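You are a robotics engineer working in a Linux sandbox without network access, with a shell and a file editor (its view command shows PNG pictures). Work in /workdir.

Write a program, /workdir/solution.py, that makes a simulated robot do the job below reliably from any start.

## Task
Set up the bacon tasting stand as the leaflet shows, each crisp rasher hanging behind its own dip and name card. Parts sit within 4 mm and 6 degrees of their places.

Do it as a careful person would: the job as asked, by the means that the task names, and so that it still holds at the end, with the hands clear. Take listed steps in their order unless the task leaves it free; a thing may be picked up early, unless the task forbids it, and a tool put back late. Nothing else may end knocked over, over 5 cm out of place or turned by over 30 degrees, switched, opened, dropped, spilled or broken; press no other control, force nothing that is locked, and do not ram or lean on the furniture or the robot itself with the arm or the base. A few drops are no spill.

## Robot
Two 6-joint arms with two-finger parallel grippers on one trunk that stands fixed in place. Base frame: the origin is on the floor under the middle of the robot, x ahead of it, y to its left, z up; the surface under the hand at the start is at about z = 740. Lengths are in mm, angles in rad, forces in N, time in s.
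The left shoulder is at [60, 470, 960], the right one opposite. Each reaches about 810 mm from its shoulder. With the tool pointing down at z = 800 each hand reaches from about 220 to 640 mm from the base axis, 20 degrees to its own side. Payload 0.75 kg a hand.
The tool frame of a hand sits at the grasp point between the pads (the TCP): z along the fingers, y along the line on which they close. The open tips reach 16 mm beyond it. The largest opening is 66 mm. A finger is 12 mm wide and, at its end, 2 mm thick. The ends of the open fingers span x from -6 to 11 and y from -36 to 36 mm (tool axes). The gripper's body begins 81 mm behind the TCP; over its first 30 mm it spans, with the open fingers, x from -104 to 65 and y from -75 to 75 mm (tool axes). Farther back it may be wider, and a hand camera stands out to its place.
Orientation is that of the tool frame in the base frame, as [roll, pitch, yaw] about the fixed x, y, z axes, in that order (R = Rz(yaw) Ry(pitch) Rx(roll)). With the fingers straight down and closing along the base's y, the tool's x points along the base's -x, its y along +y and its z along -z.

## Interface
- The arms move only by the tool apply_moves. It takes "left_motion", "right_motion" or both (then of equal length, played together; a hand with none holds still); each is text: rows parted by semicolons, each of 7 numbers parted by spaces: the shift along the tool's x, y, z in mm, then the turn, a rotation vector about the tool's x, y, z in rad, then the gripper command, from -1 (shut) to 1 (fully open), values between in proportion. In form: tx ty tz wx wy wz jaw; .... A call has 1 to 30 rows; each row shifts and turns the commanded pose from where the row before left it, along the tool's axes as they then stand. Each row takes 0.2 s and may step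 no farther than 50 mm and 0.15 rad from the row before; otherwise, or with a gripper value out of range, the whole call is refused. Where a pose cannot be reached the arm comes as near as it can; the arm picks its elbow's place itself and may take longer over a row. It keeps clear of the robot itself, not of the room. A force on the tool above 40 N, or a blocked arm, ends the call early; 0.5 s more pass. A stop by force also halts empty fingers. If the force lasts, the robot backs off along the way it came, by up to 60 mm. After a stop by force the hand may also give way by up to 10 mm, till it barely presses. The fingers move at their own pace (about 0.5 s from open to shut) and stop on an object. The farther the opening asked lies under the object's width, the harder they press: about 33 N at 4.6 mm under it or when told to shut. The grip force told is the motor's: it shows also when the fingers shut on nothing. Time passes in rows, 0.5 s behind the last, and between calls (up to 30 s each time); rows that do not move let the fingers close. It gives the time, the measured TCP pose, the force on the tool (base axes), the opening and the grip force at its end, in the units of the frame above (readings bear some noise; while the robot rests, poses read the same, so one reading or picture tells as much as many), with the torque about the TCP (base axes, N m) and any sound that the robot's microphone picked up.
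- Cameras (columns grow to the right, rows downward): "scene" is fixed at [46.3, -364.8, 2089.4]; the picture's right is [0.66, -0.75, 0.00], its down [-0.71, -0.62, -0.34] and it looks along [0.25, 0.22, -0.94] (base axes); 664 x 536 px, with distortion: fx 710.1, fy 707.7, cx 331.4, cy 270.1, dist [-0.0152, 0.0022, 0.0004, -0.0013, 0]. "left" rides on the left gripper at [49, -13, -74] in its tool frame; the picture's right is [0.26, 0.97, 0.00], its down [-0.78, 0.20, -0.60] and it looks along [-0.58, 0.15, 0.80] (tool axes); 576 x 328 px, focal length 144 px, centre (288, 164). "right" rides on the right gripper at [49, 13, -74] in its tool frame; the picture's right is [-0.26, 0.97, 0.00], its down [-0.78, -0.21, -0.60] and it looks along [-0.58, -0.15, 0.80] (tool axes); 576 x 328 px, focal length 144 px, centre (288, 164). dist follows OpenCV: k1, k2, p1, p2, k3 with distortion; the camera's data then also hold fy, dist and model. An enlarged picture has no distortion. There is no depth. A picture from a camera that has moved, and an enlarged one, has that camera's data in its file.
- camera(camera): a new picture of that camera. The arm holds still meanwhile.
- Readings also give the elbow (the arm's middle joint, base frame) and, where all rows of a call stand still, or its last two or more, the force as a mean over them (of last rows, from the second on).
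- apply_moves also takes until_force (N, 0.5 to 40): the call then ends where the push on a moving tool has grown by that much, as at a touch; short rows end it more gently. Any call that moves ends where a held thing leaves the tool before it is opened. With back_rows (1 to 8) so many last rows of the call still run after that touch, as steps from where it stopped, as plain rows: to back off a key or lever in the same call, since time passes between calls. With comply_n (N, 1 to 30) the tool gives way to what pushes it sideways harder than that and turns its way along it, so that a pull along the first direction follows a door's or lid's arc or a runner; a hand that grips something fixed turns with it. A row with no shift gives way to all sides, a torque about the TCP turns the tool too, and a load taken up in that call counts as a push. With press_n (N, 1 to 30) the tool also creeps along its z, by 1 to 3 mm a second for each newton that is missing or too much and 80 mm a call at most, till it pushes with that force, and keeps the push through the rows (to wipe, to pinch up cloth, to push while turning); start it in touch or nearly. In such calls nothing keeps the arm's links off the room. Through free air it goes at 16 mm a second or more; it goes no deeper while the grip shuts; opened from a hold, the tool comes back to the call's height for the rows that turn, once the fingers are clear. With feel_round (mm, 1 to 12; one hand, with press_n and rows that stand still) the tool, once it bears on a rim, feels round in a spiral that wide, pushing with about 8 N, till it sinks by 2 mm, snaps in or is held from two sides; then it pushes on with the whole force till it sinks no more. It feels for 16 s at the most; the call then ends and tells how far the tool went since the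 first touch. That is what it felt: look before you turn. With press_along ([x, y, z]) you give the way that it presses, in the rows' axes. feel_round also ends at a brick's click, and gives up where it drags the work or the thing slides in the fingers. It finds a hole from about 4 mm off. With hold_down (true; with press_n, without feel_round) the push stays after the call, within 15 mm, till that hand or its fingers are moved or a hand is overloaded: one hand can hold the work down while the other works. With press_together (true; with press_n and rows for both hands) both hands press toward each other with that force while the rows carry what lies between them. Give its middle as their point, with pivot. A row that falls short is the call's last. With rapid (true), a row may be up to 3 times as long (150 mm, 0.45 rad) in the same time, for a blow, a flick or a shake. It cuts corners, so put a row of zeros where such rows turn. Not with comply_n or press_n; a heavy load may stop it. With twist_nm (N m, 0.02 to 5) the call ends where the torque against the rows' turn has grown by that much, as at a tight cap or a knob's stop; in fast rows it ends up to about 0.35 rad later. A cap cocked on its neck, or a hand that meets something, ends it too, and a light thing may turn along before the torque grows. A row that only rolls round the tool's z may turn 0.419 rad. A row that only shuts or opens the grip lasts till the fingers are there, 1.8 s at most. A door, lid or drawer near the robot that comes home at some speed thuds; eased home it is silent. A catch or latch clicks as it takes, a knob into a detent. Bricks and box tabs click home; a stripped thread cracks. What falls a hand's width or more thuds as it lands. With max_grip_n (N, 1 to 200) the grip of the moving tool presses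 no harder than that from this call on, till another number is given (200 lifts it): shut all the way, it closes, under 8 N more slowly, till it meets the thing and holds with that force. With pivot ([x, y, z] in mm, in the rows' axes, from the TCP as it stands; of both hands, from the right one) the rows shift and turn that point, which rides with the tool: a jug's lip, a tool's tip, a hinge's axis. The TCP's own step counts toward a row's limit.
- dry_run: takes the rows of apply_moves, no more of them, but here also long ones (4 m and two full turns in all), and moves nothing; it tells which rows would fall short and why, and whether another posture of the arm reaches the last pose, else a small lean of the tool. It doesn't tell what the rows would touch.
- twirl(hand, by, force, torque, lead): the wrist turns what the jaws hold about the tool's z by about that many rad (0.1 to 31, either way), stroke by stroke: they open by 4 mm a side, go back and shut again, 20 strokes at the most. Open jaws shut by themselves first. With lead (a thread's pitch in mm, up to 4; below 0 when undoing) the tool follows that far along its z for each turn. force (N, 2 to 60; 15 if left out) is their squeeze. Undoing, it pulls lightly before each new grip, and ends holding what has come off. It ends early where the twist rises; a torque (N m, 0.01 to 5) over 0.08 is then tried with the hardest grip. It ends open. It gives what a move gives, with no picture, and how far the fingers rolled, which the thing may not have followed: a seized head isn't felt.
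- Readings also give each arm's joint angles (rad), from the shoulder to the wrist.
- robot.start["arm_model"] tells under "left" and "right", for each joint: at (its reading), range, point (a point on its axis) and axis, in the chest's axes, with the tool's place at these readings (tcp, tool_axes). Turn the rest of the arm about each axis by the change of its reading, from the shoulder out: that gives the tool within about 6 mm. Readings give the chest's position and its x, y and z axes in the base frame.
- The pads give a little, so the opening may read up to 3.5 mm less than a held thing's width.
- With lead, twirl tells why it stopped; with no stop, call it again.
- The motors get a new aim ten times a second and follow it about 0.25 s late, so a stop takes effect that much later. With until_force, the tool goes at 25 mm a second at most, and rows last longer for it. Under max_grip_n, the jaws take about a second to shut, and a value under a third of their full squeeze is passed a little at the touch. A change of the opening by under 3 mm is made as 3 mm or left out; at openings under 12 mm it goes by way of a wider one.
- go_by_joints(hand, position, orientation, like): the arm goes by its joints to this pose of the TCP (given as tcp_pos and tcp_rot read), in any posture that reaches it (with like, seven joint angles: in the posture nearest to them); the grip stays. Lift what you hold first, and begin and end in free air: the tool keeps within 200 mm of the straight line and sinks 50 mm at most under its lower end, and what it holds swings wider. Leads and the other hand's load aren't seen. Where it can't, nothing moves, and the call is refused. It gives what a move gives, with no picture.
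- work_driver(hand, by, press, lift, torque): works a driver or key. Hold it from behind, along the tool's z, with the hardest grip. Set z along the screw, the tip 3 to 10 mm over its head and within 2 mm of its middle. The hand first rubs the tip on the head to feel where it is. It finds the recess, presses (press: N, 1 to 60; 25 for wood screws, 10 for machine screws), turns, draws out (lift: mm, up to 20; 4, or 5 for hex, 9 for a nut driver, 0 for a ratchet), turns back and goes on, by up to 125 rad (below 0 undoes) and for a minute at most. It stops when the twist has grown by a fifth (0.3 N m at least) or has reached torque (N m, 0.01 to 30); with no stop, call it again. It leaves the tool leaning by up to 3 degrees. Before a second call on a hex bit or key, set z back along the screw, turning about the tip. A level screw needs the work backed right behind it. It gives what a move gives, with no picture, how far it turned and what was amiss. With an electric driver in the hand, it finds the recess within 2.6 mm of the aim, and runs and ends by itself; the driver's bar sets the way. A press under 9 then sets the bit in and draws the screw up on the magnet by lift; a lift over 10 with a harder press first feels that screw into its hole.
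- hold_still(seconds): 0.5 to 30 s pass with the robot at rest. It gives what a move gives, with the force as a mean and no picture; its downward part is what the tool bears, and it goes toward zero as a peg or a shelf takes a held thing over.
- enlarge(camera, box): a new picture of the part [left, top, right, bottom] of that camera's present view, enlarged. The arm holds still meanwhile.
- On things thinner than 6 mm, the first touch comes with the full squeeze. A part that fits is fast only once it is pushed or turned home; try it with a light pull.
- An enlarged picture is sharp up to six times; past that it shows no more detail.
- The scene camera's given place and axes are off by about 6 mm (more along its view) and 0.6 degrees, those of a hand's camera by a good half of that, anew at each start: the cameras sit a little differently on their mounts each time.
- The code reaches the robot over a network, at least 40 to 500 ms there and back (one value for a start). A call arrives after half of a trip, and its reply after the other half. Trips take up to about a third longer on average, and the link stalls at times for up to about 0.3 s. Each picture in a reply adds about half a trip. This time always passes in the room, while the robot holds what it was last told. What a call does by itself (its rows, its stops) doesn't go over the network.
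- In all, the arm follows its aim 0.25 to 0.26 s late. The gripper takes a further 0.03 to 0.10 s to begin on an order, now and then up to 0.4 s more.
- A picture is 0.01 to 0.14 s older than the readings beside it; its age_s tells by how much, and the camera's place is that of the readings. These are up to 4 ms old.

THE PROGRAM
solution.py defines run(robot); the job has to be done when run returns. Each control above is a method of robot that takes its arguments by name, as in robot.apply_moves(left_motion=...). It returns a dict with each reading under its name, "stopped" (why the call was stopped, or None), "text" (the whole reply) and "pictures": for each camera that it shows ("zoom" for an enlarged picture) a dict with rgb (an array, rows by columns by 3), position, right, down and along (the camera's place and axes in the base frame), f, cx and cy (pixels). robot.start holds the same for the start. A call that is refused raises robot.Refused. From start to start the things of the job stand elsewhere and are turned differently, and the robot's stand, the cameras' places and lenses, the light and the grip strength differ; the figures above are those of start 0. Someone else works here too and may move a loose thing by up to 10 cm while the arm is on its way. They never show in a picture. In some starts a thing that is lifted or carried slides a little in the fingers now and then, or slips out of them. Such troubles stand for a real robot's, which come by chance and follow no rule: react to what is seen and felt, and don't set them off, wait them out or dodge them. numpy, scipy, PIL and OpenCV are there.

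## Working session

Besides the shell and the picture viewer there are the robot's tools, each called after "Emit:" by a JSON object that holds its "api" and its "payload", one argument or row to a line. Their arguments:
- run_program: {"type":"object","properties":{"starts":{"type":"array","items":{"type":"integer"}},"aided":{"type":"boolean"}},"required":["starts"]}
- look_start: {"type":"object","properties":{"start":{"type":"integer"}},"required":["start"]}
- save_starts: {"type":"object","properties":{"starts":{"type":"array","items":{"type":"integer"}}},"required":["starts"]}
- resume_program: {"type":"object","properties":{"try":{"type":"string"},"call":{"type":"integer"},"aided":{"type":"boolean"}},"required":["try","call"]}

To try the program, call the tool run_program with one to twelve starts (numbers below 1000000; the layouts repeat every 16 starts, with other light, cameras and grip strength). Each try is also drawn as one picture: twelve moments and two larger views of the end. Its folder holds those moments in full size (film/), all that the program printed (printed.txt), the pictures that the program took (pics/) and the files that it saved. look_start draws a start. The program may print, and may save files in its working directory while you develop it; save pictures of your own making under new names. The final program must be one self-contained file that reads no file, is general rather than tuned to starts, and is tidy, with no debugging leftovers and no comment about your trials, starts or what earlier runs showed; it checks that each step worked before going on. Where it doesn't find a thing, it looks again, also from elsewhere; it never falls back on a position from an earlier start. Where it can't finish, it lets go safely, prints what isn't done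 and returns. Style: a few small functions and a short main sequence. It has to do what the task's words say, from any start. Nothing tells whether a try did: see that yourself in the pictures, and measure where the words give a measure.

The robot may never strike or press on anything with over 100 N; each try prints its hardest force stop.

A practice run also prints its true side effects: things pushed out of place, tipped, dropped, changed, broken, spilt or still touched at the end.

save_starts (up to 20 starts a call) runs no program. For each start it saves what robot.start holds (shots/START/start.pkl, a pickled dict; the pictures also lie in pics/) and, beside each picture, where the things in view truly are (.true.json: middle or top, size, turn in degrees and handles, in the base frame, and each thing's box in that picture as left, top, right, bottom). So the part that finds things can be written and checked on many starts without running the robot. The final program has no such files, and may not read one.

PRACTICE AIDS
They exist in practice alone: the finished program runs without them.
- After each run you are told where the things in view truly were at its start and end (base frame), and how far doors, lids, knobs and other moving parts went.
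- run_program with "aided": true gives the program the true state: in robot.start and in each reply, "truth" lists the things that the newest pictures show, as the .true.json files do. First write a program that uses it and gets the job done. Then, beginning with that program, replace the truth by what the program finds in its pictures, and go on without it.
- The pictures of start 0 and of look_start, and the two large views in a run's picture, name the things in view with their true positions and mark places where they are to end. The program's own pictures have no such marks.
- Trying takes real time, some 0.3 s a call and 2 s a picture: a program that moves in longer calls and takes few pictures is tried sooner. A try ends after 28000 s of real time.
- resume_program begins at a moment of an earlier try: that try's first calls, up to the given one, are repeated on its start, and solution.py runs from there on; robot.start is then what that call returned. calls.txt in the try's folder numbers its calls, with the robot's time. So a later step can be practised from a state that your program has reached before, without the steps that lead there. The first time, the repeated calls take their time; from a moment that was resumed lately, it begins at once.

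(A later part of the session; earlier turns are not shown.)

View /workdir/tmp/a.png

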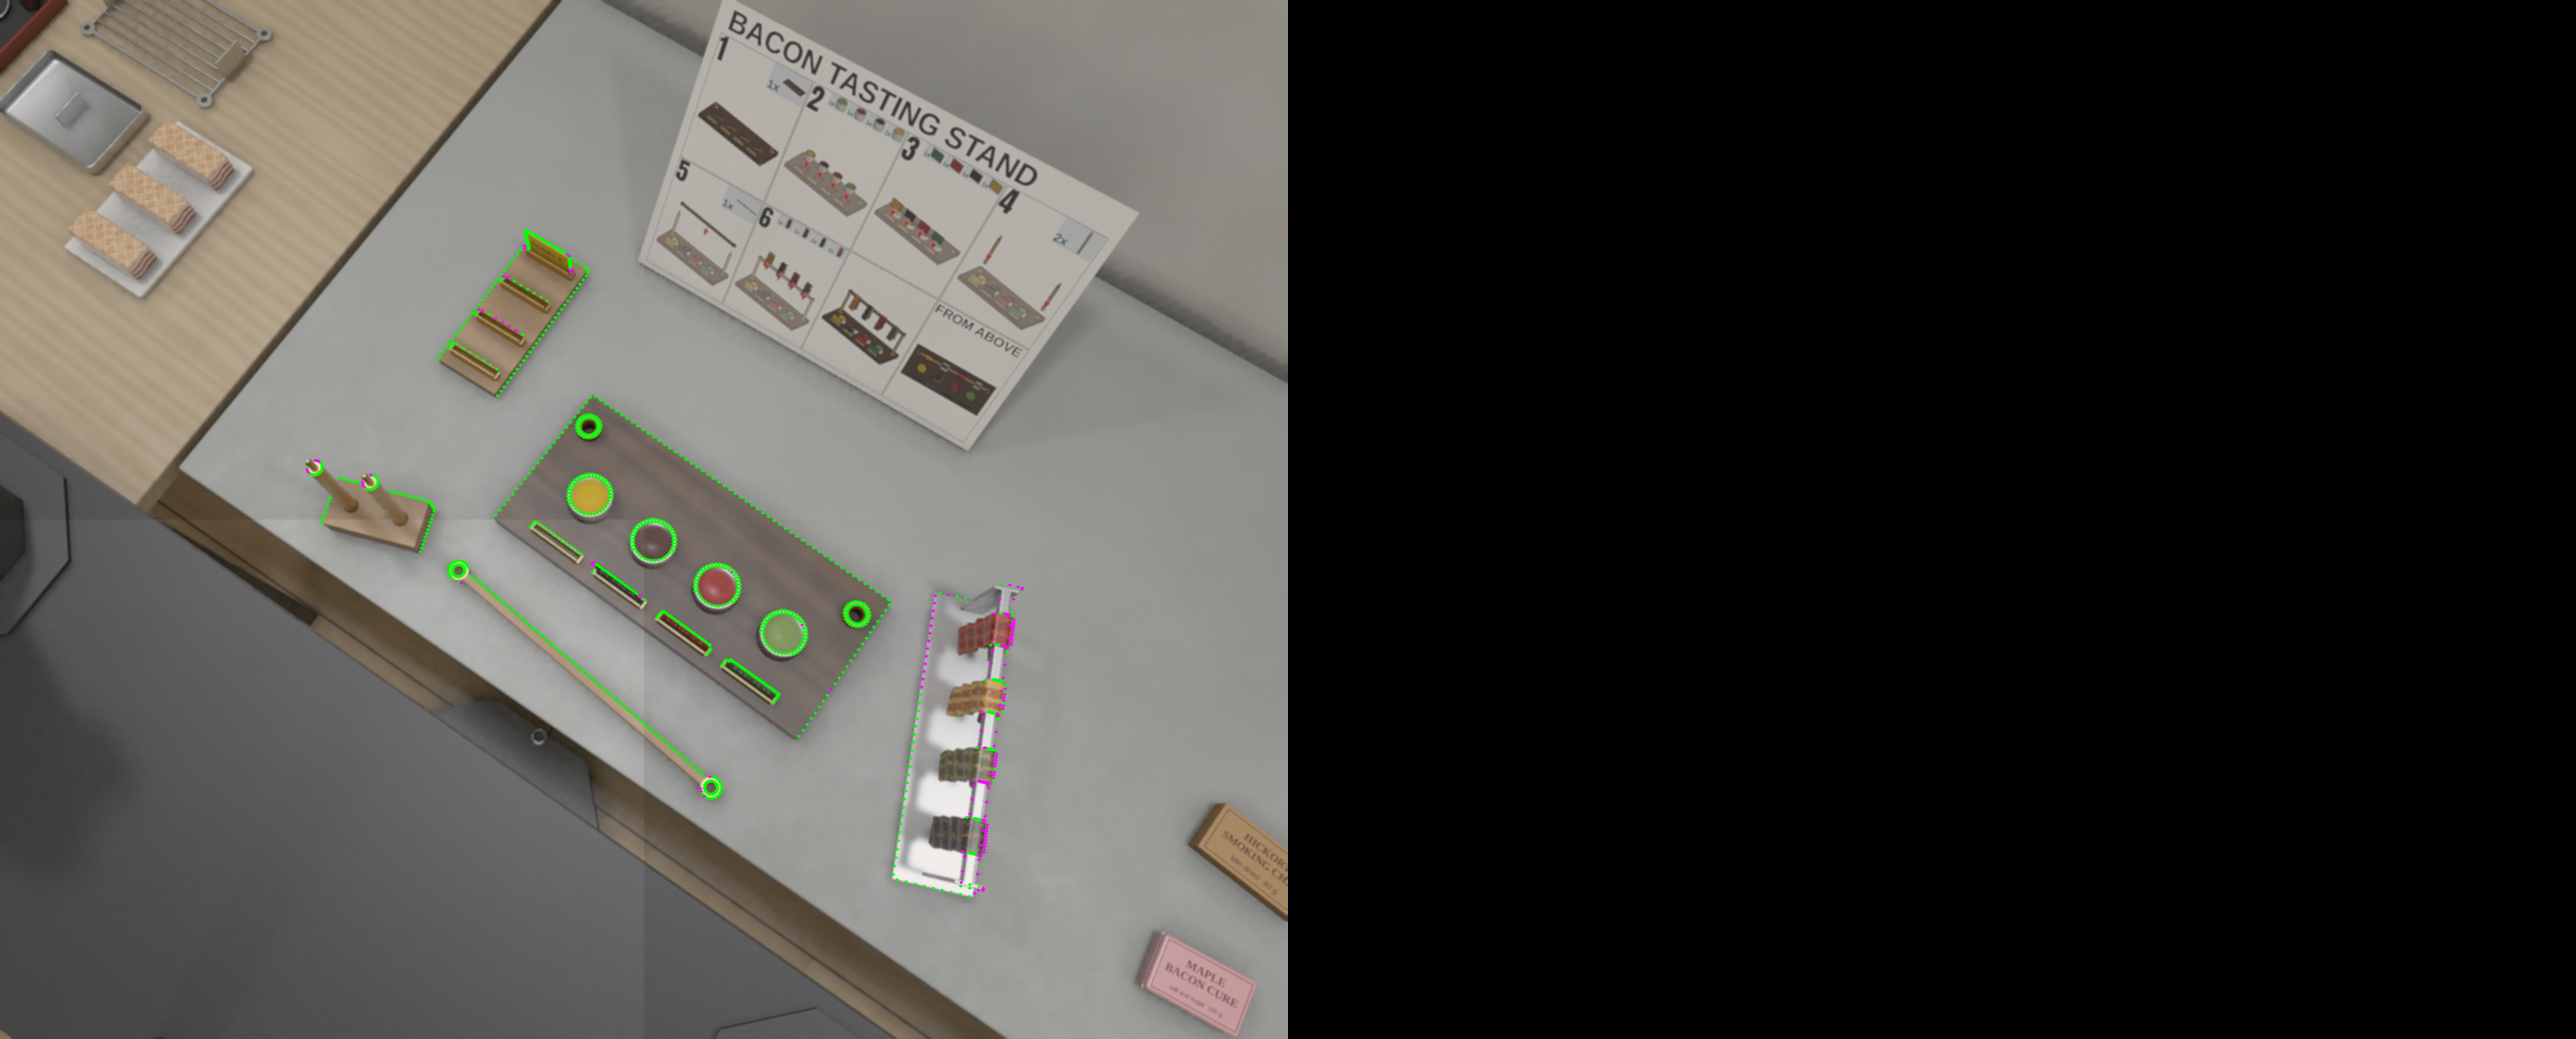

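```bash
cd /workdir; wc -l src/*.py; cat src/a_base.py src/b_things.py
```

```text
  110 src/a_base.py
  289 src/b_things.py
  159 src/c_vision.py
  176 src/d_arm.py
  178 src/e_world.py
  180 src/f_travel.py
  126 src/g_plan.py
  259 src/h_work.py
 1477 total
"""Sets up the bacon tasting stand in the leaflet's order: cups, cards, posts, rail, rashers.

Lengths are in mm and poses are 4 x 4 matrices. Every thing is found by fitting a model of its
edges to the pictures; the arms are calibrated against the stand before the work begins.
"""
import functools
import itertools
from dataclasses import dataclass, replace

import cv2
import numpy as np
from scipy.optimize import least_squares, linear_sum_assignment
from scipy.spatial import ConvexHull
from scipy.spatial.transform import Rotation

TABLE = 740.0
DEG = np.pi / 180
inv, norm = np.linalg.inv, np.linalg.norm


class Trouble(Exception):
    """A step did not work out."""


# ---------------------------------------------------------------- poses and kinematics

def pose(rotation=np.eye(3), position=(0, 0, 0)):
    T = np.eye(4)
    T[:3, :3], T[:3, 3] = rotation, position
    return T


def rz(a):
    c, s = np.cos(a), np.sin(a)
    return np.array([[c, -s, 0], [s, c, 0], [0, 0, 1]])


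def ry(a):
    c, s = np.cos(a), np.sin(a)
    return np.array([[c, 0, s], [0, 1, 0], [-s, 0, c]])


def turn(vector):
    return cv2.Rodrigues(np.array(vector, float))[0]


def rotvec(R):
    return Rotation.from_matrix(R).as_rotvec()


def at(x=0, y=0, z=0, yaw=0):
    return pose(rz(yaw), (x, y, z))


def twist(v):
    return pose(turn(v[:3]), v[3:6])


def untwist(T):
    return np.r_[rotvec(T[:3, :3]), T[:3, 3]]


def carry(T, points):
    return np.asarray(points, float) @ T[:3, :3].T + T[:3, 3]


def wrap(angle):
    return (angle + np.pi) % (2 * np.pi) - np.pi


def yaw_of(T):
    return np.arctan2(T[1, 0], T[0, 0])


def lean_of(T):
    return np.arccos(np.clip(T[2, 2], -1, 1))


def levelled(T, z=TABLE):
    return at(*T[:2, 3], z, yaw_of(T))


def grid(*axes):
    return np.array(list(itertools.product(*axes)), float)


def spread(half, step):
    return np.arange(-(half // step), half // step + 1) * step


UPPER_ARM, FOREARM, HAND = np.array([59.55, 0, 300]), 300.0, 199.7


def forward(q):
    """The tool's pose from the shoulder at these joint angles."""
    upper = rz(q[0]) @ ry(q[1])
    fore = upper @ ry(q[2])
    tool = fore @ rz(q[3]) @ ry(q[4]) @ rz(q[5])
    return pose(tool, upper @ UPPER_ARM + FOREARM * fore[:, 2] + HAND * tool[:, 2])


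def inverse(T):
    """The elbow-up joint angles of a tool pose; the elbow is straight where it is out of reach."""
    wrist, a, crank = T[:3, 3] - HAND * T[:3, 2], norm(UPPER_ARM), np.arctan2(*UPPER_ARM[::2])
    bend = np.arccos(np.clip((wrist @ wrist - a * a - FOREARM ** 2) / (2 * a * FOREARM), -1, 1))
    swing = np.arctan2(wrist[1], wrist[0])
    lift = np.arctan2(norm(wrist[:2]), wrist[2]) - np.arctan2(FOREARM * np.sin(bend), a + FOREARM * np.cos(bend))
    M = (rz(swing) @ ry(lift + bend)).T @ T[:3, :3]
    return np.array([swing, lift - crank, bend + crank, np.arctan2(M[1, 2], M[0, 2]),
                     np.arccos(np.clip(M[2, 2], -1, 1)), np.arctan2(M[2, 1], -M[2, 0])])


# ---------------------------------------------------------------- shapes
# An edge is a row of: point, tangent, direction to the inside, colour step towards the inside.

def tone(*rgb):
    return np.array(rgb) / norm(rgb)


DARK, LIGHT, ANY = tone(-1, -1, -1), tone(1, 1, 1), np.zeros(3)
BRASS, WOOD, VIVID = tone(.55, .25, -.8), tone(.5, -.1, -.85), tone(.1, -.3, -1)


def stroke(a, b, inward, colour, spacing=4):
    a, b = np.array(a, float), np.array(b, float)
    n = max(3, int(norm(b - a) / spacing))
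    rest = np.full((n, 9), [*(b - a) / norm(b - a), *inward, *colour])
    return np.hstack([a + (np.arange(n)[:, None] + .5) / n * (b - a), rest])


def ring(centre, radius, colour, n=24):
    a = np.arange(n) * 2 * np.pi / n
    out = np.stack([np.cos(a), np.sin(a), 0 * a], 1)
    return np.hstack([centre + radius * out, out @ rz(-np.pi / 2), -out, np.full((n, 3), colour)])


def polygon(corners, colour, spacing=4):
    corners = np.array(corners, float)
    return np.vstack([stroke(a, b, corners.mean(0) - (a + b) / 2, colour, spacing)
                      for a, b in zip(corners, np.roll(corners, 1, 0))])


def rectangle(x, y, half_x, half_y, z, colour, spacing=4):
    edges = polygon([(x + i * half_x, y + j * half_y, z) for i, j in ((1, 1), (-1, 1), (-1, -1), (1, -1))], colour, spacing)
    edges[:, 6:9] /= norm(edges[:, 6:9], axis=1, keepdims=True)
    return edges


def moved(edges, T):
    return np.hstack([carry(T, edges[:, :3]), edges[:, 3:6] @ T[:3, :3].T, edges[:, 6:9] @ T[:3, :3].T, edges[:, 9:]])


def far(edges, eye, slope=0.0):
    """Those edges whose inside is turned to the eye; a negative slope takes more of them."""
    sight = eye - edges[:, :3]
    return edges[np.sum(sight * edges[:, 6:9], 1) > slope * abs(sight[:, 2])]


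def near(edges, eye, slope=0.0):
    sight = eye - edges[:, :3]
    return edges[np.sum(sight * edges[:, 6:9], 1) <= slope * abs(sight[:, 2])]


def flanks(eye, radius, low, high, colour, spacing=3):
    """The two outlines of an upright cylinder."""
    half, spacing = np.arccos(radius / max(norm(eye[:2]), radius)), spacing * norm(eye - [0, 0, high]) / (norm(eye[:2]) + 1)
    outs = [rz(np.arctan2(eye[1], eye[0]) + s * half)[:, 0] for s in (-1, 1)]
    return np.vstack([stroke(radius * o + [0, 0, low], radius * o + [0, 0, high], -o, colour, spacing) for o in outs])


def outline(eye, low, high, colour, spacing=4, along=(0, 1, 2)):
    """A box's outline, as far as it runs along these axes."""
    ends, found = np.array([low, high], float), [np.zeros((0, 12))]
    seen = np.array([eye < ends[0], eye > ends[1]])
    for k, s, t in itertools.product(along, (0, 1), (0, 1)):
        i, j = (k + 1) % 3, (k + 2) % 3
        if seen[s, i] != seen[t, j]:
            a, inward = ends.copy(), np.zeros(3)
            a[:, i], a[:, j], inward[i], inward[j] = ends[s, i], ends[t, j], 1 - 2 * s, 1 - 2 * t
            found.append(stroke(*a, inward, colour, spacing))
    return np.vstack(found)


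class Solid:
    """A convex body."""

    def __init__(self, corners):
        self.corners = np.array(corners, float)
        self.planes = np.unique(ConvexHull(self.corners).equations.round(6), axis=0)


def box(low, high):
    return Solid(grid(*zip(low, high)))


def column(x, y, radius, low, high):
    return Solid(np.vstack([ring((x, y, z), radius * 1.02, ANY, 12)[:, :3] for z in (low, high)]))


class Bodies:
    """Solids in their places, each with its owner: a list of (owner, pose, solid)."""

    def __init__(self, placed):
        self.owners = [owner for owner, _, _ in placed]
        self.corners = [carry(T, solid.corners) for _, T, solid in placed]
        self.planes = [solid.planes @ inv(T) for _, T, solid in placed]
        self.packed = [(np.vstack(rows), np.cumsum([0] + [len(r) for r in rows[:-1]])) if placed else None
                       for rows in (self.corners, self.planes)]

    def beyond(self, other):
        """For each of these solids and each of the other's, how far the latter lies outside a face of the former."""
        (planes, plane_starts), (corners, corner_starts) = self.packed[1], other.packed[0]
        heights = planes[:, :3] @ corners.T + planes[:, 3:]
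        return np.maximum.reduceat(np.minimum.reduceat(heights, corner_starts, 1), plane_starts, 0)

    def gap(self, other):
        return np.maximum(self.beyond(other), other.beyond(self).T).min()


# ---------------------------------------------------------------- the things of the job

COLUMNS = {'maple': -120, 'pepper': -40, 'chilli': 40, 'herb': 120}
BOARD, WELL_Y, WELL_Z, SLOT_Y, SOCKET_X, SOCKET_Y, SOCKET_Z, SHOULDER = 22, -12, 8, -68, 168, 50, 8, 150
SOCKETS, HOLDER_SLOTS = (-SOCKET_X, SOCKET_X), (-72, -24, 24, 72)
STAND_FACE, STAND_FOOT = rectangle(0, 0, 190, 85, BOARD - .4, DARK, 7), rectangle(0, 0, 190, 85, 0, DARK, 14)
WELL_RIMS = np.vstack([ring((x, WELL_Y, BOARD - .4), 24, DARK, 32) for x in COLUMNS.values()])
STAND_LIPS = np.vstack([rectangle(x, SLOT_Y, 31.05, 4.8, 31.25, LIGHT, 5) for x in COLUMNS.values()])
SOCKET_RIMS = np.vstack([ring((x, SOCKET_Y, 36), r, c) for x in SOCKETS for r, c in ((13, LIGHT), (9.6, DARK))])
HOLDER_LIPS = np.vstack([rectangle(0, y, 31.05, 4.8, 21.25, LIGHT, 8) for y in HOLDER_SLOTS])
EYE_RIMS, EYE_FEET, EYE_HOLES = (np.vstack([ring((x, 0, z), r, c) for x in SOCKETS])
                                 for z, r, c in ((14, 10.3, BRASS), (0, 10.3, BRASS), (14, 6.35, DARK)))
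SHEET = pose(turn([61.2 * DEG, 0, 0]), (0, 0, 3))


def stand_edges(eye):
    rims = far(WELL_RIMS, eye, .15)
    floors = rims * ([1] * 9 + [-1] * 3) - 13.2 * np.eye(12)[2]
    rims = WELL_RIMS if norm(eye) < 400 else rims
    return [far(STAND_FACE, eye), near(STAND_FOOT, eye, -.15), rims, floors, far(STAND_LIPS, eye, -.05), SOCKET_RIMS]


def leaflet_edges(eye):
    return [moved(edges, SHEET) for edges in (rectangle(0, 151.5, 210, 151.5, 0, ANY, 20), rectangle(152, 64, 45, 20.5, 0, DARK, 8),
                                              polygon([(-196, 189, 0), (-117, 173, 0), (-105, 195, 0), (-182, 210, 0)], DARK, 8))]


def rack_edges(eye):
    return [rectangle(0, 0, 144.5, 39.5, 3, ANY, 8), outline(eye, (-130, -5, 106), (130, 5, 116), ANY, 12, along=[0]),
            *[outline(eye, (x - 1.5, -11.5, 3), (x + 1.5, 11.5, 116), ANY, 12) for x in (-135, 135)]]


def holder_edges(eye):
    return [outline(eye, (-37.7, -89.7, 0), (37.7, 89.7, 12), WOOD, 6), far(HOLDER_LIPS, eye, -.05)]


def block_edges(eye):
    return [outline(eye, (-50, -25, 0), (50, 25, 29.6), WOOD)]


def cup_edges(eye):
    return [ring((0, 0, 35), 20.25, VIVID, 36), far(ring((0, 0, 35), 22.8, LIGHT, 36), eye, -.1),
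            flanks(eye, 23, 5, 33, ANY, 2), near(ring((0, 0, 2), 22.8, ANY, 36), eye, -.2)]


def card_edges(eye):
    return [outline(eye, (-27.9, -.9, 0), (27.9, .9, 44), VIVID, 2)]


def post_edges(eye):
    top = ring((0, 0, SHOULDER), 7, BRASS, 24)
    return [flanks(eye, 7, 3, SHOULDER, BRASS, 5), flanks(eye, 3.45, SHOULDER + 3, 163, BRASS, 1.5), far(top, eye, -.1),
            near(top, eye, -.1) * ([1] * 9 + [0] * 3), near(ring((0, 0, .5), 6.8, ANY, 32), eye, -.03)]


def rail_edges(eye):
    return [outline(eye, (-156, -5, 2.4), (156, 5, 11.6), WOOD, 4, along=[0]), EYE_HOLES,
            far(EYE_RIMS[abs(EYE_RIMS[:, 0]) > 160], eye, -.1), near(EYE_FEET[abs(EYE_FEET[:, 0]) > 160], eye, -.15)]


def rasher_edges(eye):
    end = np.sign(eye[0])
    found = [stroke((-14.7 * end, -5, 2.8), (-14.7 * end, 5, 2.8), (end, 0, 0), VIVID, 1),
             stroke((14.7 * end, -5, .5), (14.7 * end, 5, .5), (-end, 0, 1), VIVID, 1)]
    for s in (-1, 1):
        if s * eye[1] > 8.3 - eye[2] / 15:
            found += [stroke((x, s * 8.3, -3), (x, s * 11, -45), (-x, 0, 0), VIVID, 5) for x in (-14.7, 14.7)]
        else:
            found += [stroke((-13, s * 7.8, 1), (13, s * 7.8, 1), (0, -s, -1), VIVID, 2.5),
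                      stroke((14.7 * end, s * 8.3, -3), (14.7 * end, s * 10, -30), (-end, -s, 0), ANY, 5)]
    return found


def finger_edges(eye):
    """The tips of the open fingers."""
    return [stroke(np.multiply(a, [1, s, 1]), np.multiply(b, [1, s, 1]), inward, DARK, 1.5) for s in (-1, 1)
            for a, b, inward in (((6.9, 36.3, 15), (12.8, 49, -14), (-1, -s, 0)), ((-1.5, 33, 15.5), (5.5, 33, 15.5), (0, 0, -1)),
                                 ((-2.9, 33, 15), (-10.6, 34.9, -14), (1, 0, 0)))]


RESTING, ASTRAY = (.5, .5, 3, 5, 5, 2), (1.5, 1.5, 1.5, 2.5, 2.5, 1)
SHIFTED = [at(x, y) for x, y in grid((-6, 0, 6), (-4, 0, 4))]


@dataclass(eq=False)
class Kind:
    """What things of one sort look like, and how they are handled."""
    name: str
    edges: callable
    solids: list
    sketch: tuple = None         # how coarsely, and by how many of its groups of edges, it is searched for
    period: float = 180          # degrees after which it looks the same; 0 if it is round
    core: object = None          # points that show its flavour's colour
    palette: dict = None         # those colours, as tint() gives them
    slack: tuple = RESTING       # how freely it sits in its seat: turns in degrees, then shifts
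    strays: tuple = ()           # other poses in which it may rest in its seat
    proof: float = 0.45          # the share of its edges that shows it to be there
    width: float = 0             # the opening that the fingers read on it
    opening: float = 66
    force: float = 200
    depth: float = 0             # how far it sinks into the snug part of its seat
    lift: float = 0              # how far it must rise to be well clear
    grasps: tuple = ()           # the fingertips' x and z on it, and the hand's tilt in degrees
    leans: tuple = ((0,), (0,))  # sideways leans in degrees that it bears when taken and when put
    slopes: tuple = (0,)         # of its way out of the seat, along its x
    asides: tuple = ((), ())     # sideways shifts for a good look at it when seated and when held
    lookout: float = 0           # how much higher the hand rises for that look
    corner: float = 0            # the x of the corner by which it is led in first, if any

    def __post_init__(self):
        self.corners = np.vstack([np.zeros(3)] + [solid.corners for solid in self.solids])
        self.radius, self.top = norm(self.corners[:, :2], axis=1).max(), self.corners[:, 2].max()

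    def sketched(self, riders=()):
        """A stand-in to search for, with the (part, pose) that it bears."""
        return replace(self, edges=lambda eye: self.edges(eye)[:self.sketch[1]] + [
            moved(part.kind.seen_from(eye, seat)[::2], seat) for part, seat in riders])

    def seen_from(self, eye, T):
        return np.vstack(self.edges(carry(inv(T), eye)))


STAND = Kind('stand', stand_edges, [box((-190, -85, 0), (190, 85, BOARD))]
             + [box((x - 31, SLOT_Y - 4.6, BOARD), (x + 31, SLOT_Y + 4.6, 31)) for x in COLUMNS.values()]
             + [column(x, SOCKET_Y, 12.6, BOARD, 36) for x in SOCKETS], (6.5, 2), 360, slack=(.3, .3, .4, 1.5, 1.5, 1.2), proof=.3)
LEAFLET = Kind('leaflet', leaflet_edges, [Solid([(x, y, z) for x in (-215, 215) for y, z in ((-5, 0), (145, 275), (230, 0))])], (8, 3), 360)
RACK = Kind('rack', rack_edges, [box((-145, -40, 0), (145, 40, 3)), box((-135, -5, 106), (135, 5, 116))]
            + [box((x - 2, -12, 3), (x + 2, 12, 117)) for x in (-135, 135)], (4.5, 4), proof=.3)
HOLDER = Kind('card holder', holder_edges, [box((-38, -90, 0), (38, 90, 12))]
              + [box((-31, y - 4.6, 12), (31, y + 4.6, 21)) for y in HOLDER_SLOTS], (4, 1))
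BLOCK = Kind('post block', block_edges, [box((-50, -25, 0), (50, 25, 30))], (3.5, 1))
CUP = Kind('cup', cup_edges, [column(0, 0, 23, 0, 36)], (1.4, 4), period=0, core=grid(spread(12, 4), spread(12, 4), [33]),
           palette={'maple': (1.25, .96), 'pepper': (.31, .1), 'chilli': (.78, .05), 'herb': (.5, .77)},
           slack=(.5, .5, .1, 1, 1, .6), width=45, depth=14, lift=29,
           grasps=[(0, 21, t) for t in (0, 10, 20, 28, 35, 42, 50)] + [(0, 27, 36), (0, 27, 43)])
CARD = Kind('card', card_edges, [box((-28, -1, 0), (28, 1, 44))], core=grid(spread(24, 4), [0], [18, 22, 32, 36, 40]),
            palette={'maple': (.59, .42), 'pepper': (.12, .08), 'chilli': (.45, .08), 'herb': (.1, .3)},
            slack=(2, .5, .8, .9, .6, .6), strays=[twist([lean, 0, 0, 0, y, 0]) for lean, y in grid((-.12, .12), (-6.5, 0, 6.5))],
            width=1, opening=24, depth=9.3, lift=24, corner=28,
            grasps=[(x, 31, t) for x, t in ((0, 0), (0, 15), (0, 28), (-8, 35), (-16, 40))],
            leans=((0, 4, -4, 8, -8), (0, 2, -2, 4, -4)), asides=((28, -54, 15), (-14, 16)))
POST = Kind('post', post_edges, [column(0, 0, 7, 0, SHOULDER), column(0, 0, 3.5, SHOULDER, 171)], period=0,
            slack=(.5, .5, .1, .6, .6, .6), width=13, opening=46, depth=28, lift=43,
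            grasps=[(0, z, t) for z, t in ((100, 10), (100, 25), (92, 40), (85, 50), (75, 60))], asides=((), (-24, 24)))
RAIL = Kind('rail', rail_edges, [box((-158, -5, 0), (158, 5, 14))] + [column(x, 0, 10, 0, 14) for x in SOCKETS], (3.5, 4),
            slack=(1, .2, .6, 2, 2, .5), strays=SHIFTED, width=9.2, opening=36, depth=21, lift=36,
            grasps=[(x, 4.5 + t / 30, t) for x, t in ((0, 0), (0, 15), (0, 28), (-25, 35), (-50, 38))], leans=((0, 4, -4, 8, -8), (0,)))
RASHER = Kind('rasher', rasher_edges, [Solid([(x, s * y, z) for x in (-15, 15) for s in (-1, 1) for y, z in ((8.4, 3), (16, -85))])],
              core=grid(spread(10, 2), [-4, 0, 4], [-2, 1]),
              palette={'maple': (1.09, .63), 'pepper': (.29, .07), 'chilli': (.86, .14), 'herb': (.56, .48)},
              slack=(1.2, .5, 1.5, 2.5, 1.2, .6), strays=SHIFTED, proof=.3, width=19.5, opening=42, force=8, lift=98, lookout=50,
              grasps=[(x, -8, t) for x, t in ((0, 0), (0, 15), (0, 28), (-4, 39))],
              leans=((0, 5, -5), (0, 8, -8, 15, -15)), slopes=(0, -.4, -.8))
CARD_HUES = {'maple': tone(.35, .45, -.8), 'pepper': DARK, 'chilli': tone(.7, -.55, -.45), 'herb': tone(-.75, .65, -.1)}


class Thing:
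    """One thing: its pose T as last seen, its support (None for the table), its seat on that, and its goal on the stand."""

    def __init__(self, kind, label='', goal=None):
        self.kind, self.label, self.goal = kind, label, goal
        self.T, self.support, self.seat, self.lost = np.eye(4), None, np.eye(4), True

    def __str__(self):
        return ('the %s %s' % (self.label, self.kind.name)).replace('  ', ' ')

    @property
    def known(self):
        return not self.lost and (self.support is None or self.support.known)

    @property
    def home(self):
        return self.support.T @ self.seat if self.support else self.seat

    @property
    def slack(self):
        return self.kind.slack if self.support or self.kind is STAND else RESTING

    def bodies(self, T=None):
        return [(self, self.T if T is None else T, solid) for solid in self.kind.solids]
```

```bash
cd /workdir; cat src/c_vision.py src/e_world.py
```

```text
# ---------------------------------------------------------------- seeing

def sample(image, pixels, how=cv2.INTER_LINEAR, border=cv2.BORDER_REPLICATE):
    return cv2.remap(image, pixels.astype(np.float32), None, how, borderMode=border)


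def strength(steps, colour):
    """How far colour steps go the expected way; their size where any way will do."""
    size = np.sqrt(np.einsum('...i,...i', steps, steps))
    return np.where(colour.any(-1), np.einsum('...i,...i', steps, colour), 0.7 * size)


class View:
    """A picture, its camera's pose, and the hands and other bodies that may stand in the way."""

    def __init__(self, picture, T, hands=(), bodies=()):
        self.T, self.f, self.centre = T, picture['f'], np.array([picture['cx'], picture['cy']]) - 0.5
        self.rgb = cv2.GaussianBlur(picture['rgb'].astype(np.float32), (0, 0), 0.8)
        self.hands, self.bodies = [*hands], Bodies([*hands, *bodies])

    def pixels(self, points):
        local = (points - self.T[:3, 3]) @ self.T[:3, :3]
        return local[..., :2] / np.maximum(local[..., 2:], 1) * self.f + self.centre

    def pixel_size(self, points):
        return np.maximum((points - self.T[:3, 3]) @ self.T[:3, 2], 1) / self.f

    def shows(self, points, owner=None):
        pixels, eye = self.pixels(points), self.T[:3, 3]
        seen = ((pixels > 3) & (pixels < np.array(self.rgb.shape[1::-1]) - 4)).all(1)
        if self.bodies.owners and seen.any():
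            (planes, starts), rays = self.bodies.packed[1], points[seen] - eye
            slope = rays @ planes[:, :3].T
            crossing = (0.7 - planes[:, :3] @ eye - planes[:, 3]) / np.where(slope == 0, 1e-9, slope)
            enters = np.maximum.reduceat(np.where(slope < 0, crossing, 0), starts, 1)
            leaves = np.minimum.reduceat(np.where(slope >= 0, crossing, 9), starts, 1)
            hidden = (enters < leaves) & ((1 - enters) * norm(rays, axis=1, keepdims=True) > 4)
            seen[seen] = ~hidden[:, [other is not owner for other in self.bodies.owners]].any(1)
        return seen

    def edges(self, thing, T):
        """The thing's edges that this view should show if it stood at T."""
        edges = thing.kind.seen_from(self.T[:3, 3], T)
        if thing.kind is CARD and thing.label:
            edges[:, 9:] = CARD_HUES[thing.label]
        return edges[self.shows(carry(T, edges[:, :3]), thing)]

    def normals(self, edges, T):
        """Where the edges lie in the picture, and the direction across them to the inside."""
        pixels, ahead, inside = (self.pixels(carry(T, edges[:, :3] + 0.05 * d)) for d in (0, edges[:, 3:6], edges[:, 6:9]))
        across = (ahead - pixels)[:, ::-1] * [-1, 1]
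        across *= np.sign(np.sum(across * (inside - pixels), 1, keepdims=True))
        return pixels, across / (norm(across, axis=1, keepdims=True) + 1e-12)

    def match(self, edges, T, reach):
        """For each edge the best colour step within reach (px): its pixel, its normal, and if there is one."""
        pixels, across = self.normals(edges, T)
        offsets = spread(reach + 2, 0.5)
        profile = sample(self.rgb, pixels[:, None] + across[:, None] * offsets[:, None], cv2.INTER_CUBIC)
        steps = strength((profile[:, 2:] - profile[:, :-2]) / (profile.mean(1, keepdims=True) + 15), edges[:, None, 9:])
        before, here, after, offsets = steps[:, :-2], steps[:, 1:-1], steps[:, 2:], offsets[2:-2]
        merit = ((here > before) & (here >= after)) * np.minimum(here, 0.3) * np.exp(-0.5 * (offsets / reach) ** 2)
        best = np.arange(len(edges)), merit.argmax(1)
        shift = offsets[best[1]] + 0.25 * (before - after)[best] / np.minimum((before + after - 2 * here)[best], -1e-9)
        found = merit[best] > 0.035
        return pixels + across * np.where(found, shift, 0)[:, None], across, found

    def tint(self, thing, T):
        """How red and how green the thing is, measured by the table's brightness and less any white gloss."""
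        points = carry(T, thing.kind.core)
        seen = self.shows(points, thing)
        table = np.percentile(self.rgb[::8, ::8], 75, axis=(0, 1))
        light = (sample(self.rgb, self.pixels(points[seen] if seen.any() else points)[None])[0] / table) ** 2.2
        return np.sqrt(np.median(light - light.min(1, keepdims=True), 0))[:2]


def search(view, kind, poses, shifts, blur):
    """Tries each pose with each shift; gives each pose at its best shift, best first."""
    results, slopes = [], {}
    for T in poses:
        edges = kind.seen_from(view.T[:3, 3], T)
        edges = edges[np.linspace(0, len(edges) - 1, 64).astype(int)]
        points = carry(T, edges[:, :3])
        sigma = 1.5 ** round(np.log(np.clip(blur / np.median(view.pixel_size(points)), 1, 25)) / np.log(1.5))
        if sigma not in slopes:
            shade = cv2.GaussianBlur(np.log(view.rgb + 15), (0, 0), sigma)
            slopes[sigma] = [cv2.Sobel(shade, -1, i, 1 - i, scale=sigma * 0.31) for i in (1, 0)]
        across, pixels = view.normals(edges, T)[1].astype(np.float32), view.pixels(points + shifts[:, None])
        steps = sum(sample(slopes[sigma][i], pixels, border=cv2.BORDER_CONSTANT) * across[:, i:i + 1] for i in (0, 1))
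        merit = np.tanh(strength(steps, edges[:, 9:].astype(np.float32)) / 0.1).sum(1)
        results.append((merit.max(), at(*shifts[merit.argmax()]) @ T))
    return [T for _, T in sorted(results, key=lambda result: -result[0])]


def nearby(view, kind, T, reach):
    """The likeliest pose within reach of T, at the same height."""
    blur = 1 + reach / 25
    yaws = spread(min(reach / kind.radius, .5), 2.5 * blur / kind.radius) if kind.period else [0]
    steps = spread(reach, 1.5 * blur)
    return search(view, kind, [T @ at(yaw=yaw) for yaw in yaws], grid(steps, steps, [0]), blur)[0]


def scan(view, kind, surface, spans, others, count):
    """Likely poses anywhere within these spans of a surface's x and y, clear of the other bodies."""
    blur, tile, picks, corners = kind.sketch[0], 220 if kind.period else 60, [], kind.solids[0].corners
    step, steps = 2.5 * blur / kind.radius, spread(tile / 2 + blur, 2 * blur)
    yaws = spread(.9, step) - np.pi / 2 if kind.name == LEAFLET.name else np.arange(0, max(kind.period * DEG, step), step)
    tiles = grid(*[np.arange(low + tile / 2, high, tile) for low, high in spans])
    for T in search(view, kind, [surface @ at(x, y, 0, yaw) for x, y in tiles for yaw in yaws], grid(steps, steps, [0]), blur):
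        fresh = all(abs(carry(T, corners) - carry(U, corners)).max() > 16 + 4 * blur for U in picks)
        if fresh and Bodies(Thing(kind).bodies(T)).gap(others) > -12:
            picks.append(T)
            if len(picks) == count:
                break
    return picks


@dataclass
class Fit:
    share: float                 # of the edges that agree
    T: np.ndarray
    certainty: np.ndarray        # the information matrix of a twist of the pose


def fit(views, thing, T, doubt, reach, about=None):
    """Fits a pose to the edges found within reach (mm). It is good to doubt beforehand:
    turns in degrees, then shifts, on its own axes or those of about."""
    about = T if about is None else about
    rest, doubt, x = inv(about) @ T, np.multiply(doubt, [DEG] * 3 + [1] * 3), np.zeros(6)
    for span in reach * np.array([1, .7, .45, .3, .15, 0, 0]):
        seen = []
        for view in views:
            edges = view.edges(thing, T)
            if len(edges) > 3:
                size = np.median(view.pixel_size(carry(T, edges[:, :3])))
                grain = np.hypot(0.4, 0.15 / size)
                radius = np.clip(span / size, 1.5 + 2 * grain, 30)
                seen.append((view, carry(rest, edges[:, :3]), *view.match(edges, T, radius), grain, radius / 4))
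        if not seen:
            return Fit(0.0, T, np.zeros((6, 6)))

        def errors(x):
            U = about @ twist(x)
            return np.concatenate([np.sum((view.pixels(carry(U, p)) - m) * n, 1) for view, p, m, n, *_ in seen])
        found, grain, scale, count = np.hstack([np.broadcast_arrays(*s[4:], s[4].sum()) for s in seen])
        error = errors(x)
        jacobian = np.stack([errors(x + d) - error for d in np.eye(6) * 1e-5], 1) / 1e-5
        for _ in range(3):
            weighted = jacobian.T * found / (1 + (error / scale) ** 2) / (grain ** 2 * np.maximum(1, count / 25))
            x = x - np.linalg.solve(weighted @ jacobian + np.diag(doubt ** -2.0), weighted @ error + x / doubt ** 2)
            error = errors(x)
        T = about @ twist(x) @ rest
    return Fit(np.sum(found * (abs(error) < 2.5 * grain)) / (len(found) + 5), T, weighted @ jacobian)


def best_of(fits):
    return max(fits, key=lambda found: found.share)


# ---------------------------------------------------------------- the table and what is on it

TABLE_TOP = [('table', np.eye(4), box((100, -1200, 0), (1400, 1200, TABLE)))]
TRUNK = [('trunk', np.eye(4), box((-120, -600, 780), (181, 600, 843)))]
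RAIL_Z = SOCKET_Z + SHOULDER
HANGING_Z, ALOFT = RAIL_Z + 14, (RAIL, RASHER)


class World:
    def __init__(self, robot):
        self.robot, self.arms = robot, [Arm(robot, 'left'), Arm(robot, 'right')]
        self.scene_lens = robot.start['pictures']['scene']
        self.scene_pose = matrix_of(self.scene_lens)
        self.fixtures = [Thing(kind) for kind in (STAND, LEAFLET, HOLDER, BLOCK, RACK)]
        self.stand, self.leaflet, holder, block, rack = self.fixtures
        self.rail = Thing(RAIL, goal=at(0, SOCKET_Y, RAIL_Z))
        cups, cards, rashers = ([Thing(kind, flavour, at(x, y, z)) for flavour, x in COLUMNS.items()] for kind, y, z in
                                ((CUP, WELL_Y, WELL_Z), (CARD, SLOT_Y, BOARD), (RASHER, SOCKET_Y, HANGING_Z)))
        self.posts = posts = [Thing(POST, label, at(x, SOCKET_Y, SOCKET_Z)) for label, x in zip(('first', 'second'), SOCKETS)]
        self.steps = [cups, cards, posts, [self.rail], rashers]
        self.joined = {RAIL: posts + rashers, RASHER: [self.rail]}
        self.parts = sum(self.steps, [])
        self.things = self.fixtures + self.parts
        self.stores = {CARD: [(holder, at(0, y, 12)) for y in HOLDER_SLOTS], POST: [(block, at(x, 0, 4)) for x in (-27, 27)],
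                       RASHER: [(rack, at(x, 0, 116)) for x in (-93, -31, 31, 93)]}
        for step in (cards, posts, rashers):
            for part, seat in zip(step, self.stores[step[0].kind]):
                self.rest(part, *seat)
                part.lost = step is not posts

    def bodies(self, *but):
        return TRUNK + [body for thing in self.things if thing.known and thing not in but for body in thing.bodies()]

    def obstacles(self, *but):
        return Bodies(self.bodies(*but) + TABLE_TOP)

    def front(self):
        """How near the robot the table surely reaches, going by what stands on it."""
        standing = [thing for thing in self.things if thing.known and not thing.support]
        return min((carry(thing.T, thing.kind.corners)[:, 0].min() for thing in standing), default=0)

    def neighbours(self, part, support):
        """What a part must keep clear of as it leaves a seat on this support."""
        return Bodies(self.bodies(part, support, *self.joined.get(part.kind, [])))

    def riders(self, thing):
        """The parts that a thing bears, each with its pose on it."""
        return [(part, inv(thing.T) @ part.T) for part in self.parts if part.support is thing]

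    def shift(self, thing, T):
        """Gives a thing a new pose; what it bears goes along."""
        for part, seat in self.riders(thing):
            self.shift(part, T @ seat)
        thing.T = T

    def rest(self, thing, support, seat):
        """Notes that a thing is in this seat."""
        thing.support, thing.seat, thing.lost = support, seat if support else levelled(seat), False
        self.shift(thing, thing.home)

    def free_seats(self, kind):
        """The places that are made for this kind of part and hold none, each as (support, seat)."""
        ready = kind is not RASHER or self.is_placed(self.rail)
        parts = [part for part in self.parts if part.kind is kind]
        seats = [(self.stand, part.goal) for part in parts if ready] + self.stores.get(kind, [])
        seats += [(part.support, part.seat) for part in parts if part.lost and part.support is self.stand]
        return [(support, seat) for support, seat in seats if support.known and not any(
            part.known and norm((part.T - support.T @ seat)[:3, 3]) < 20 for part in parts)]

    def offset(self, part):
        """The part's pose as seen from its place."""
        return inv(self.stand.T @ part.goal) @ part.T

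    def is_seated(self, part):
        """Whether a part is in its place on the stand, even if it leans or hangs somewhat askew."""
        off = self.offset(part)
        square = lean_of(off) < 10 * DEG and (not part.kind.period or abs(np.sin(yaw_of(off))) < 5 * DEG)
        near = norm(off[:2, 3]) < (10 if part.kind in ALOFT else 3.5) and abs(off[2, 3]) < 3
        return part.known and part.support is self.stand and square and near

    def is_placed(self, part, within=np.inf):
        off = self.offset(part)
        return self.is_seated(part) and lean_of(off) < 4.5 * DEG and (part.kind not in ALOFT or norm(off[:2, 3]) < within)

    def look(self, arm, points=None):
        picture = arm.snap(points)
        return View(picture, arm.tool @ arm.mount, fingers(arm.tool, arm.gap), self.bodies())

    def zoom(self, points):
        """The scene camera's view, enlarged about the points."""
        return View(enlarge(self.robot, 'scene', View(self.scene_lens, self.scene_pose), points), self.scene_pose, bodies=self.bodies())

    def overview(self):
        """The scene camera's view, put together from four enlarged quarters."""
        height, width = self.scene_lens['rgb'].shape[:2]
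        rgb, first = np.zeros((2 * height, 2 * width, 3), np.uint8), None
        for x, y in grid((0, width), (0, height)).astype(int).tolist():
            tile = self.robot.enlarge(camera='scene', box=[x // 2, y // 2, (x + width) // 2, (y + height) // 2])['pictures']['zoom']
            first = first or tile
            s = first['f'] / tile['f']
            shift = [first[c] - .5 - s * (tile[c] - .5) - corner for c, corner in (('cx', x), ('cy', y))]
            rgb[y:y + height, x:x + width] = cv2.warpAffine(tile['rgb'], np.c_[s * np.eye(2), shift], (width, height),
                                                            flags=cv2.INTER_CUBIC, borderMode=cv2.BORDER_REPLICATE)
        return View(dict(first, rgb=rgb), self.scene_pose, bodies=self.bodies())


def discord(view, thing, T):
    """How far the colour at pose T is from that of the thing's flavour."""
    return norm(view.tint(thing, T) - thing.kind.palette[thing.label]) if thing.kind.palette else 0.0


def in_view(view, thing):
    return len(view.edges(thing, thing.home)) > 0.4 * len(thing.kind.seen_from(view.T[:3, 3], thing.home))


def recheck(world, view, thing):
    """Renews the pose of a thing on the table if its place is in view; it is lost if it is not there."""
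    if in_view(view, thing):
        found = fit([view], thing, thing.home, RESTING, 4)
        if found.share > 0.5 and norm((found.T - thing.home)[:2, 3]) < 6 and discord(view, thing, found.T) < 0.35:
            world.rest(thing, None, found.T)
        else:
            thing.lost = True


def appraise(world, view, thing, T):
    """Fits a thing on the table and then what it bears; the share is for them all."""
    riders = world.riders(thing)
    view.bodies = Bodies(view.hands + world.bodies() + [body for part, seat in riders for body in part.bodies(T @ seat)])
    found = fit([view], thing, T, RESTING, 4)
    borne = [fit([view], Thing(part.kind), found.T @ seat, ASTRAY, 3).share for part, seat in riders]
    return replace(found, share=(2 * found.share + np.mean(borne or found.share)) / 3)


def candidates(world, view, first, count):
    """Where a thing like this one may be, as (fit, support, seat): in a seat for it, on the table or, if a cup, on the board."""
    kind, loose = first.kind, []
    seated = [(fit([view], Thing(kind), support.T @ seat, ASTRAY, 3), support, seat) for support, seat in world.free_seats(kind)]
    surfaces = [(None, TABLE, (190, 850), (-720, 500))] * bool(kind.sketch) + [(world.stand, BOARD, (-150, 150), (-90, 90))] * (kind is CUP)
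    for support, level, *spans in surfaces:
        frame = support.T if support else np.eye(4)
        for T in scan(view, kind.sketched(world.riders(first)), frame @ at(z=level), spans, Bodies(world.bodies()), count):
            found = appraise(world, view, first, nearby(view, kind.sketched(), T, 5 * kind.sketch[0]))
            loose.append((found, support, levelled(inv(frame) @ found.T, level)))
    return seated + sorted(loose, key=lambda candidate: -candidate[0].share)


def unlikeness(view, thing, found, support, seat):
    """How badly a candidate suits a thing, by its edges, its colour and its support; 9 if not at all."""
    if thing.kind is CARD:
        found = fit([view], thing, support.T @ seat, ASTRAY, 3)
    off = discord(view, thing, found.T)
    return off - 0.6 * found.share + 0.1 * (support is not thing.support) if off < 0.35 else 9


def spot(world, view, things):
    """Looks in a view for lost things of one kind."""
    view.bodies, kind, finds = Bodies(view.hands + world.bodies()), things[0].kind, []
    for found, *place in candidates(world, view, things[0], 6 + 2 * len(things)):
        if found.share > (kind.proof + 0.07 if kind.sketch else 0.35) and all(norm((found.T - find[0].T)[:2, 3]) > 20 for find in finds):
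            finds.append((found, *place))
    costs = np.array([[unlikeness(view, thing, *find) for find in finds] for thing in things])
    for i, j in zip(*linear_sum_assignment(np.minimum(costs, 0.2))):
        if costs[i, j] < 0.2:
            world.rest(things[i], *finds[j][1:])


def survey(world, view, things):
    """Checks that what stood on the table is still there, and looks for what is lost."""
    for thing in things:
        if thing.known and not thing.support:
            recheck(world, view, thing)
    for kind in dict.fromkeys(thing.kind for thing in things):
        wanted = [thing for thing in things if thing.kind is kind and thing.lost]
        if wanted:
            spot(world, view, wanted)
```

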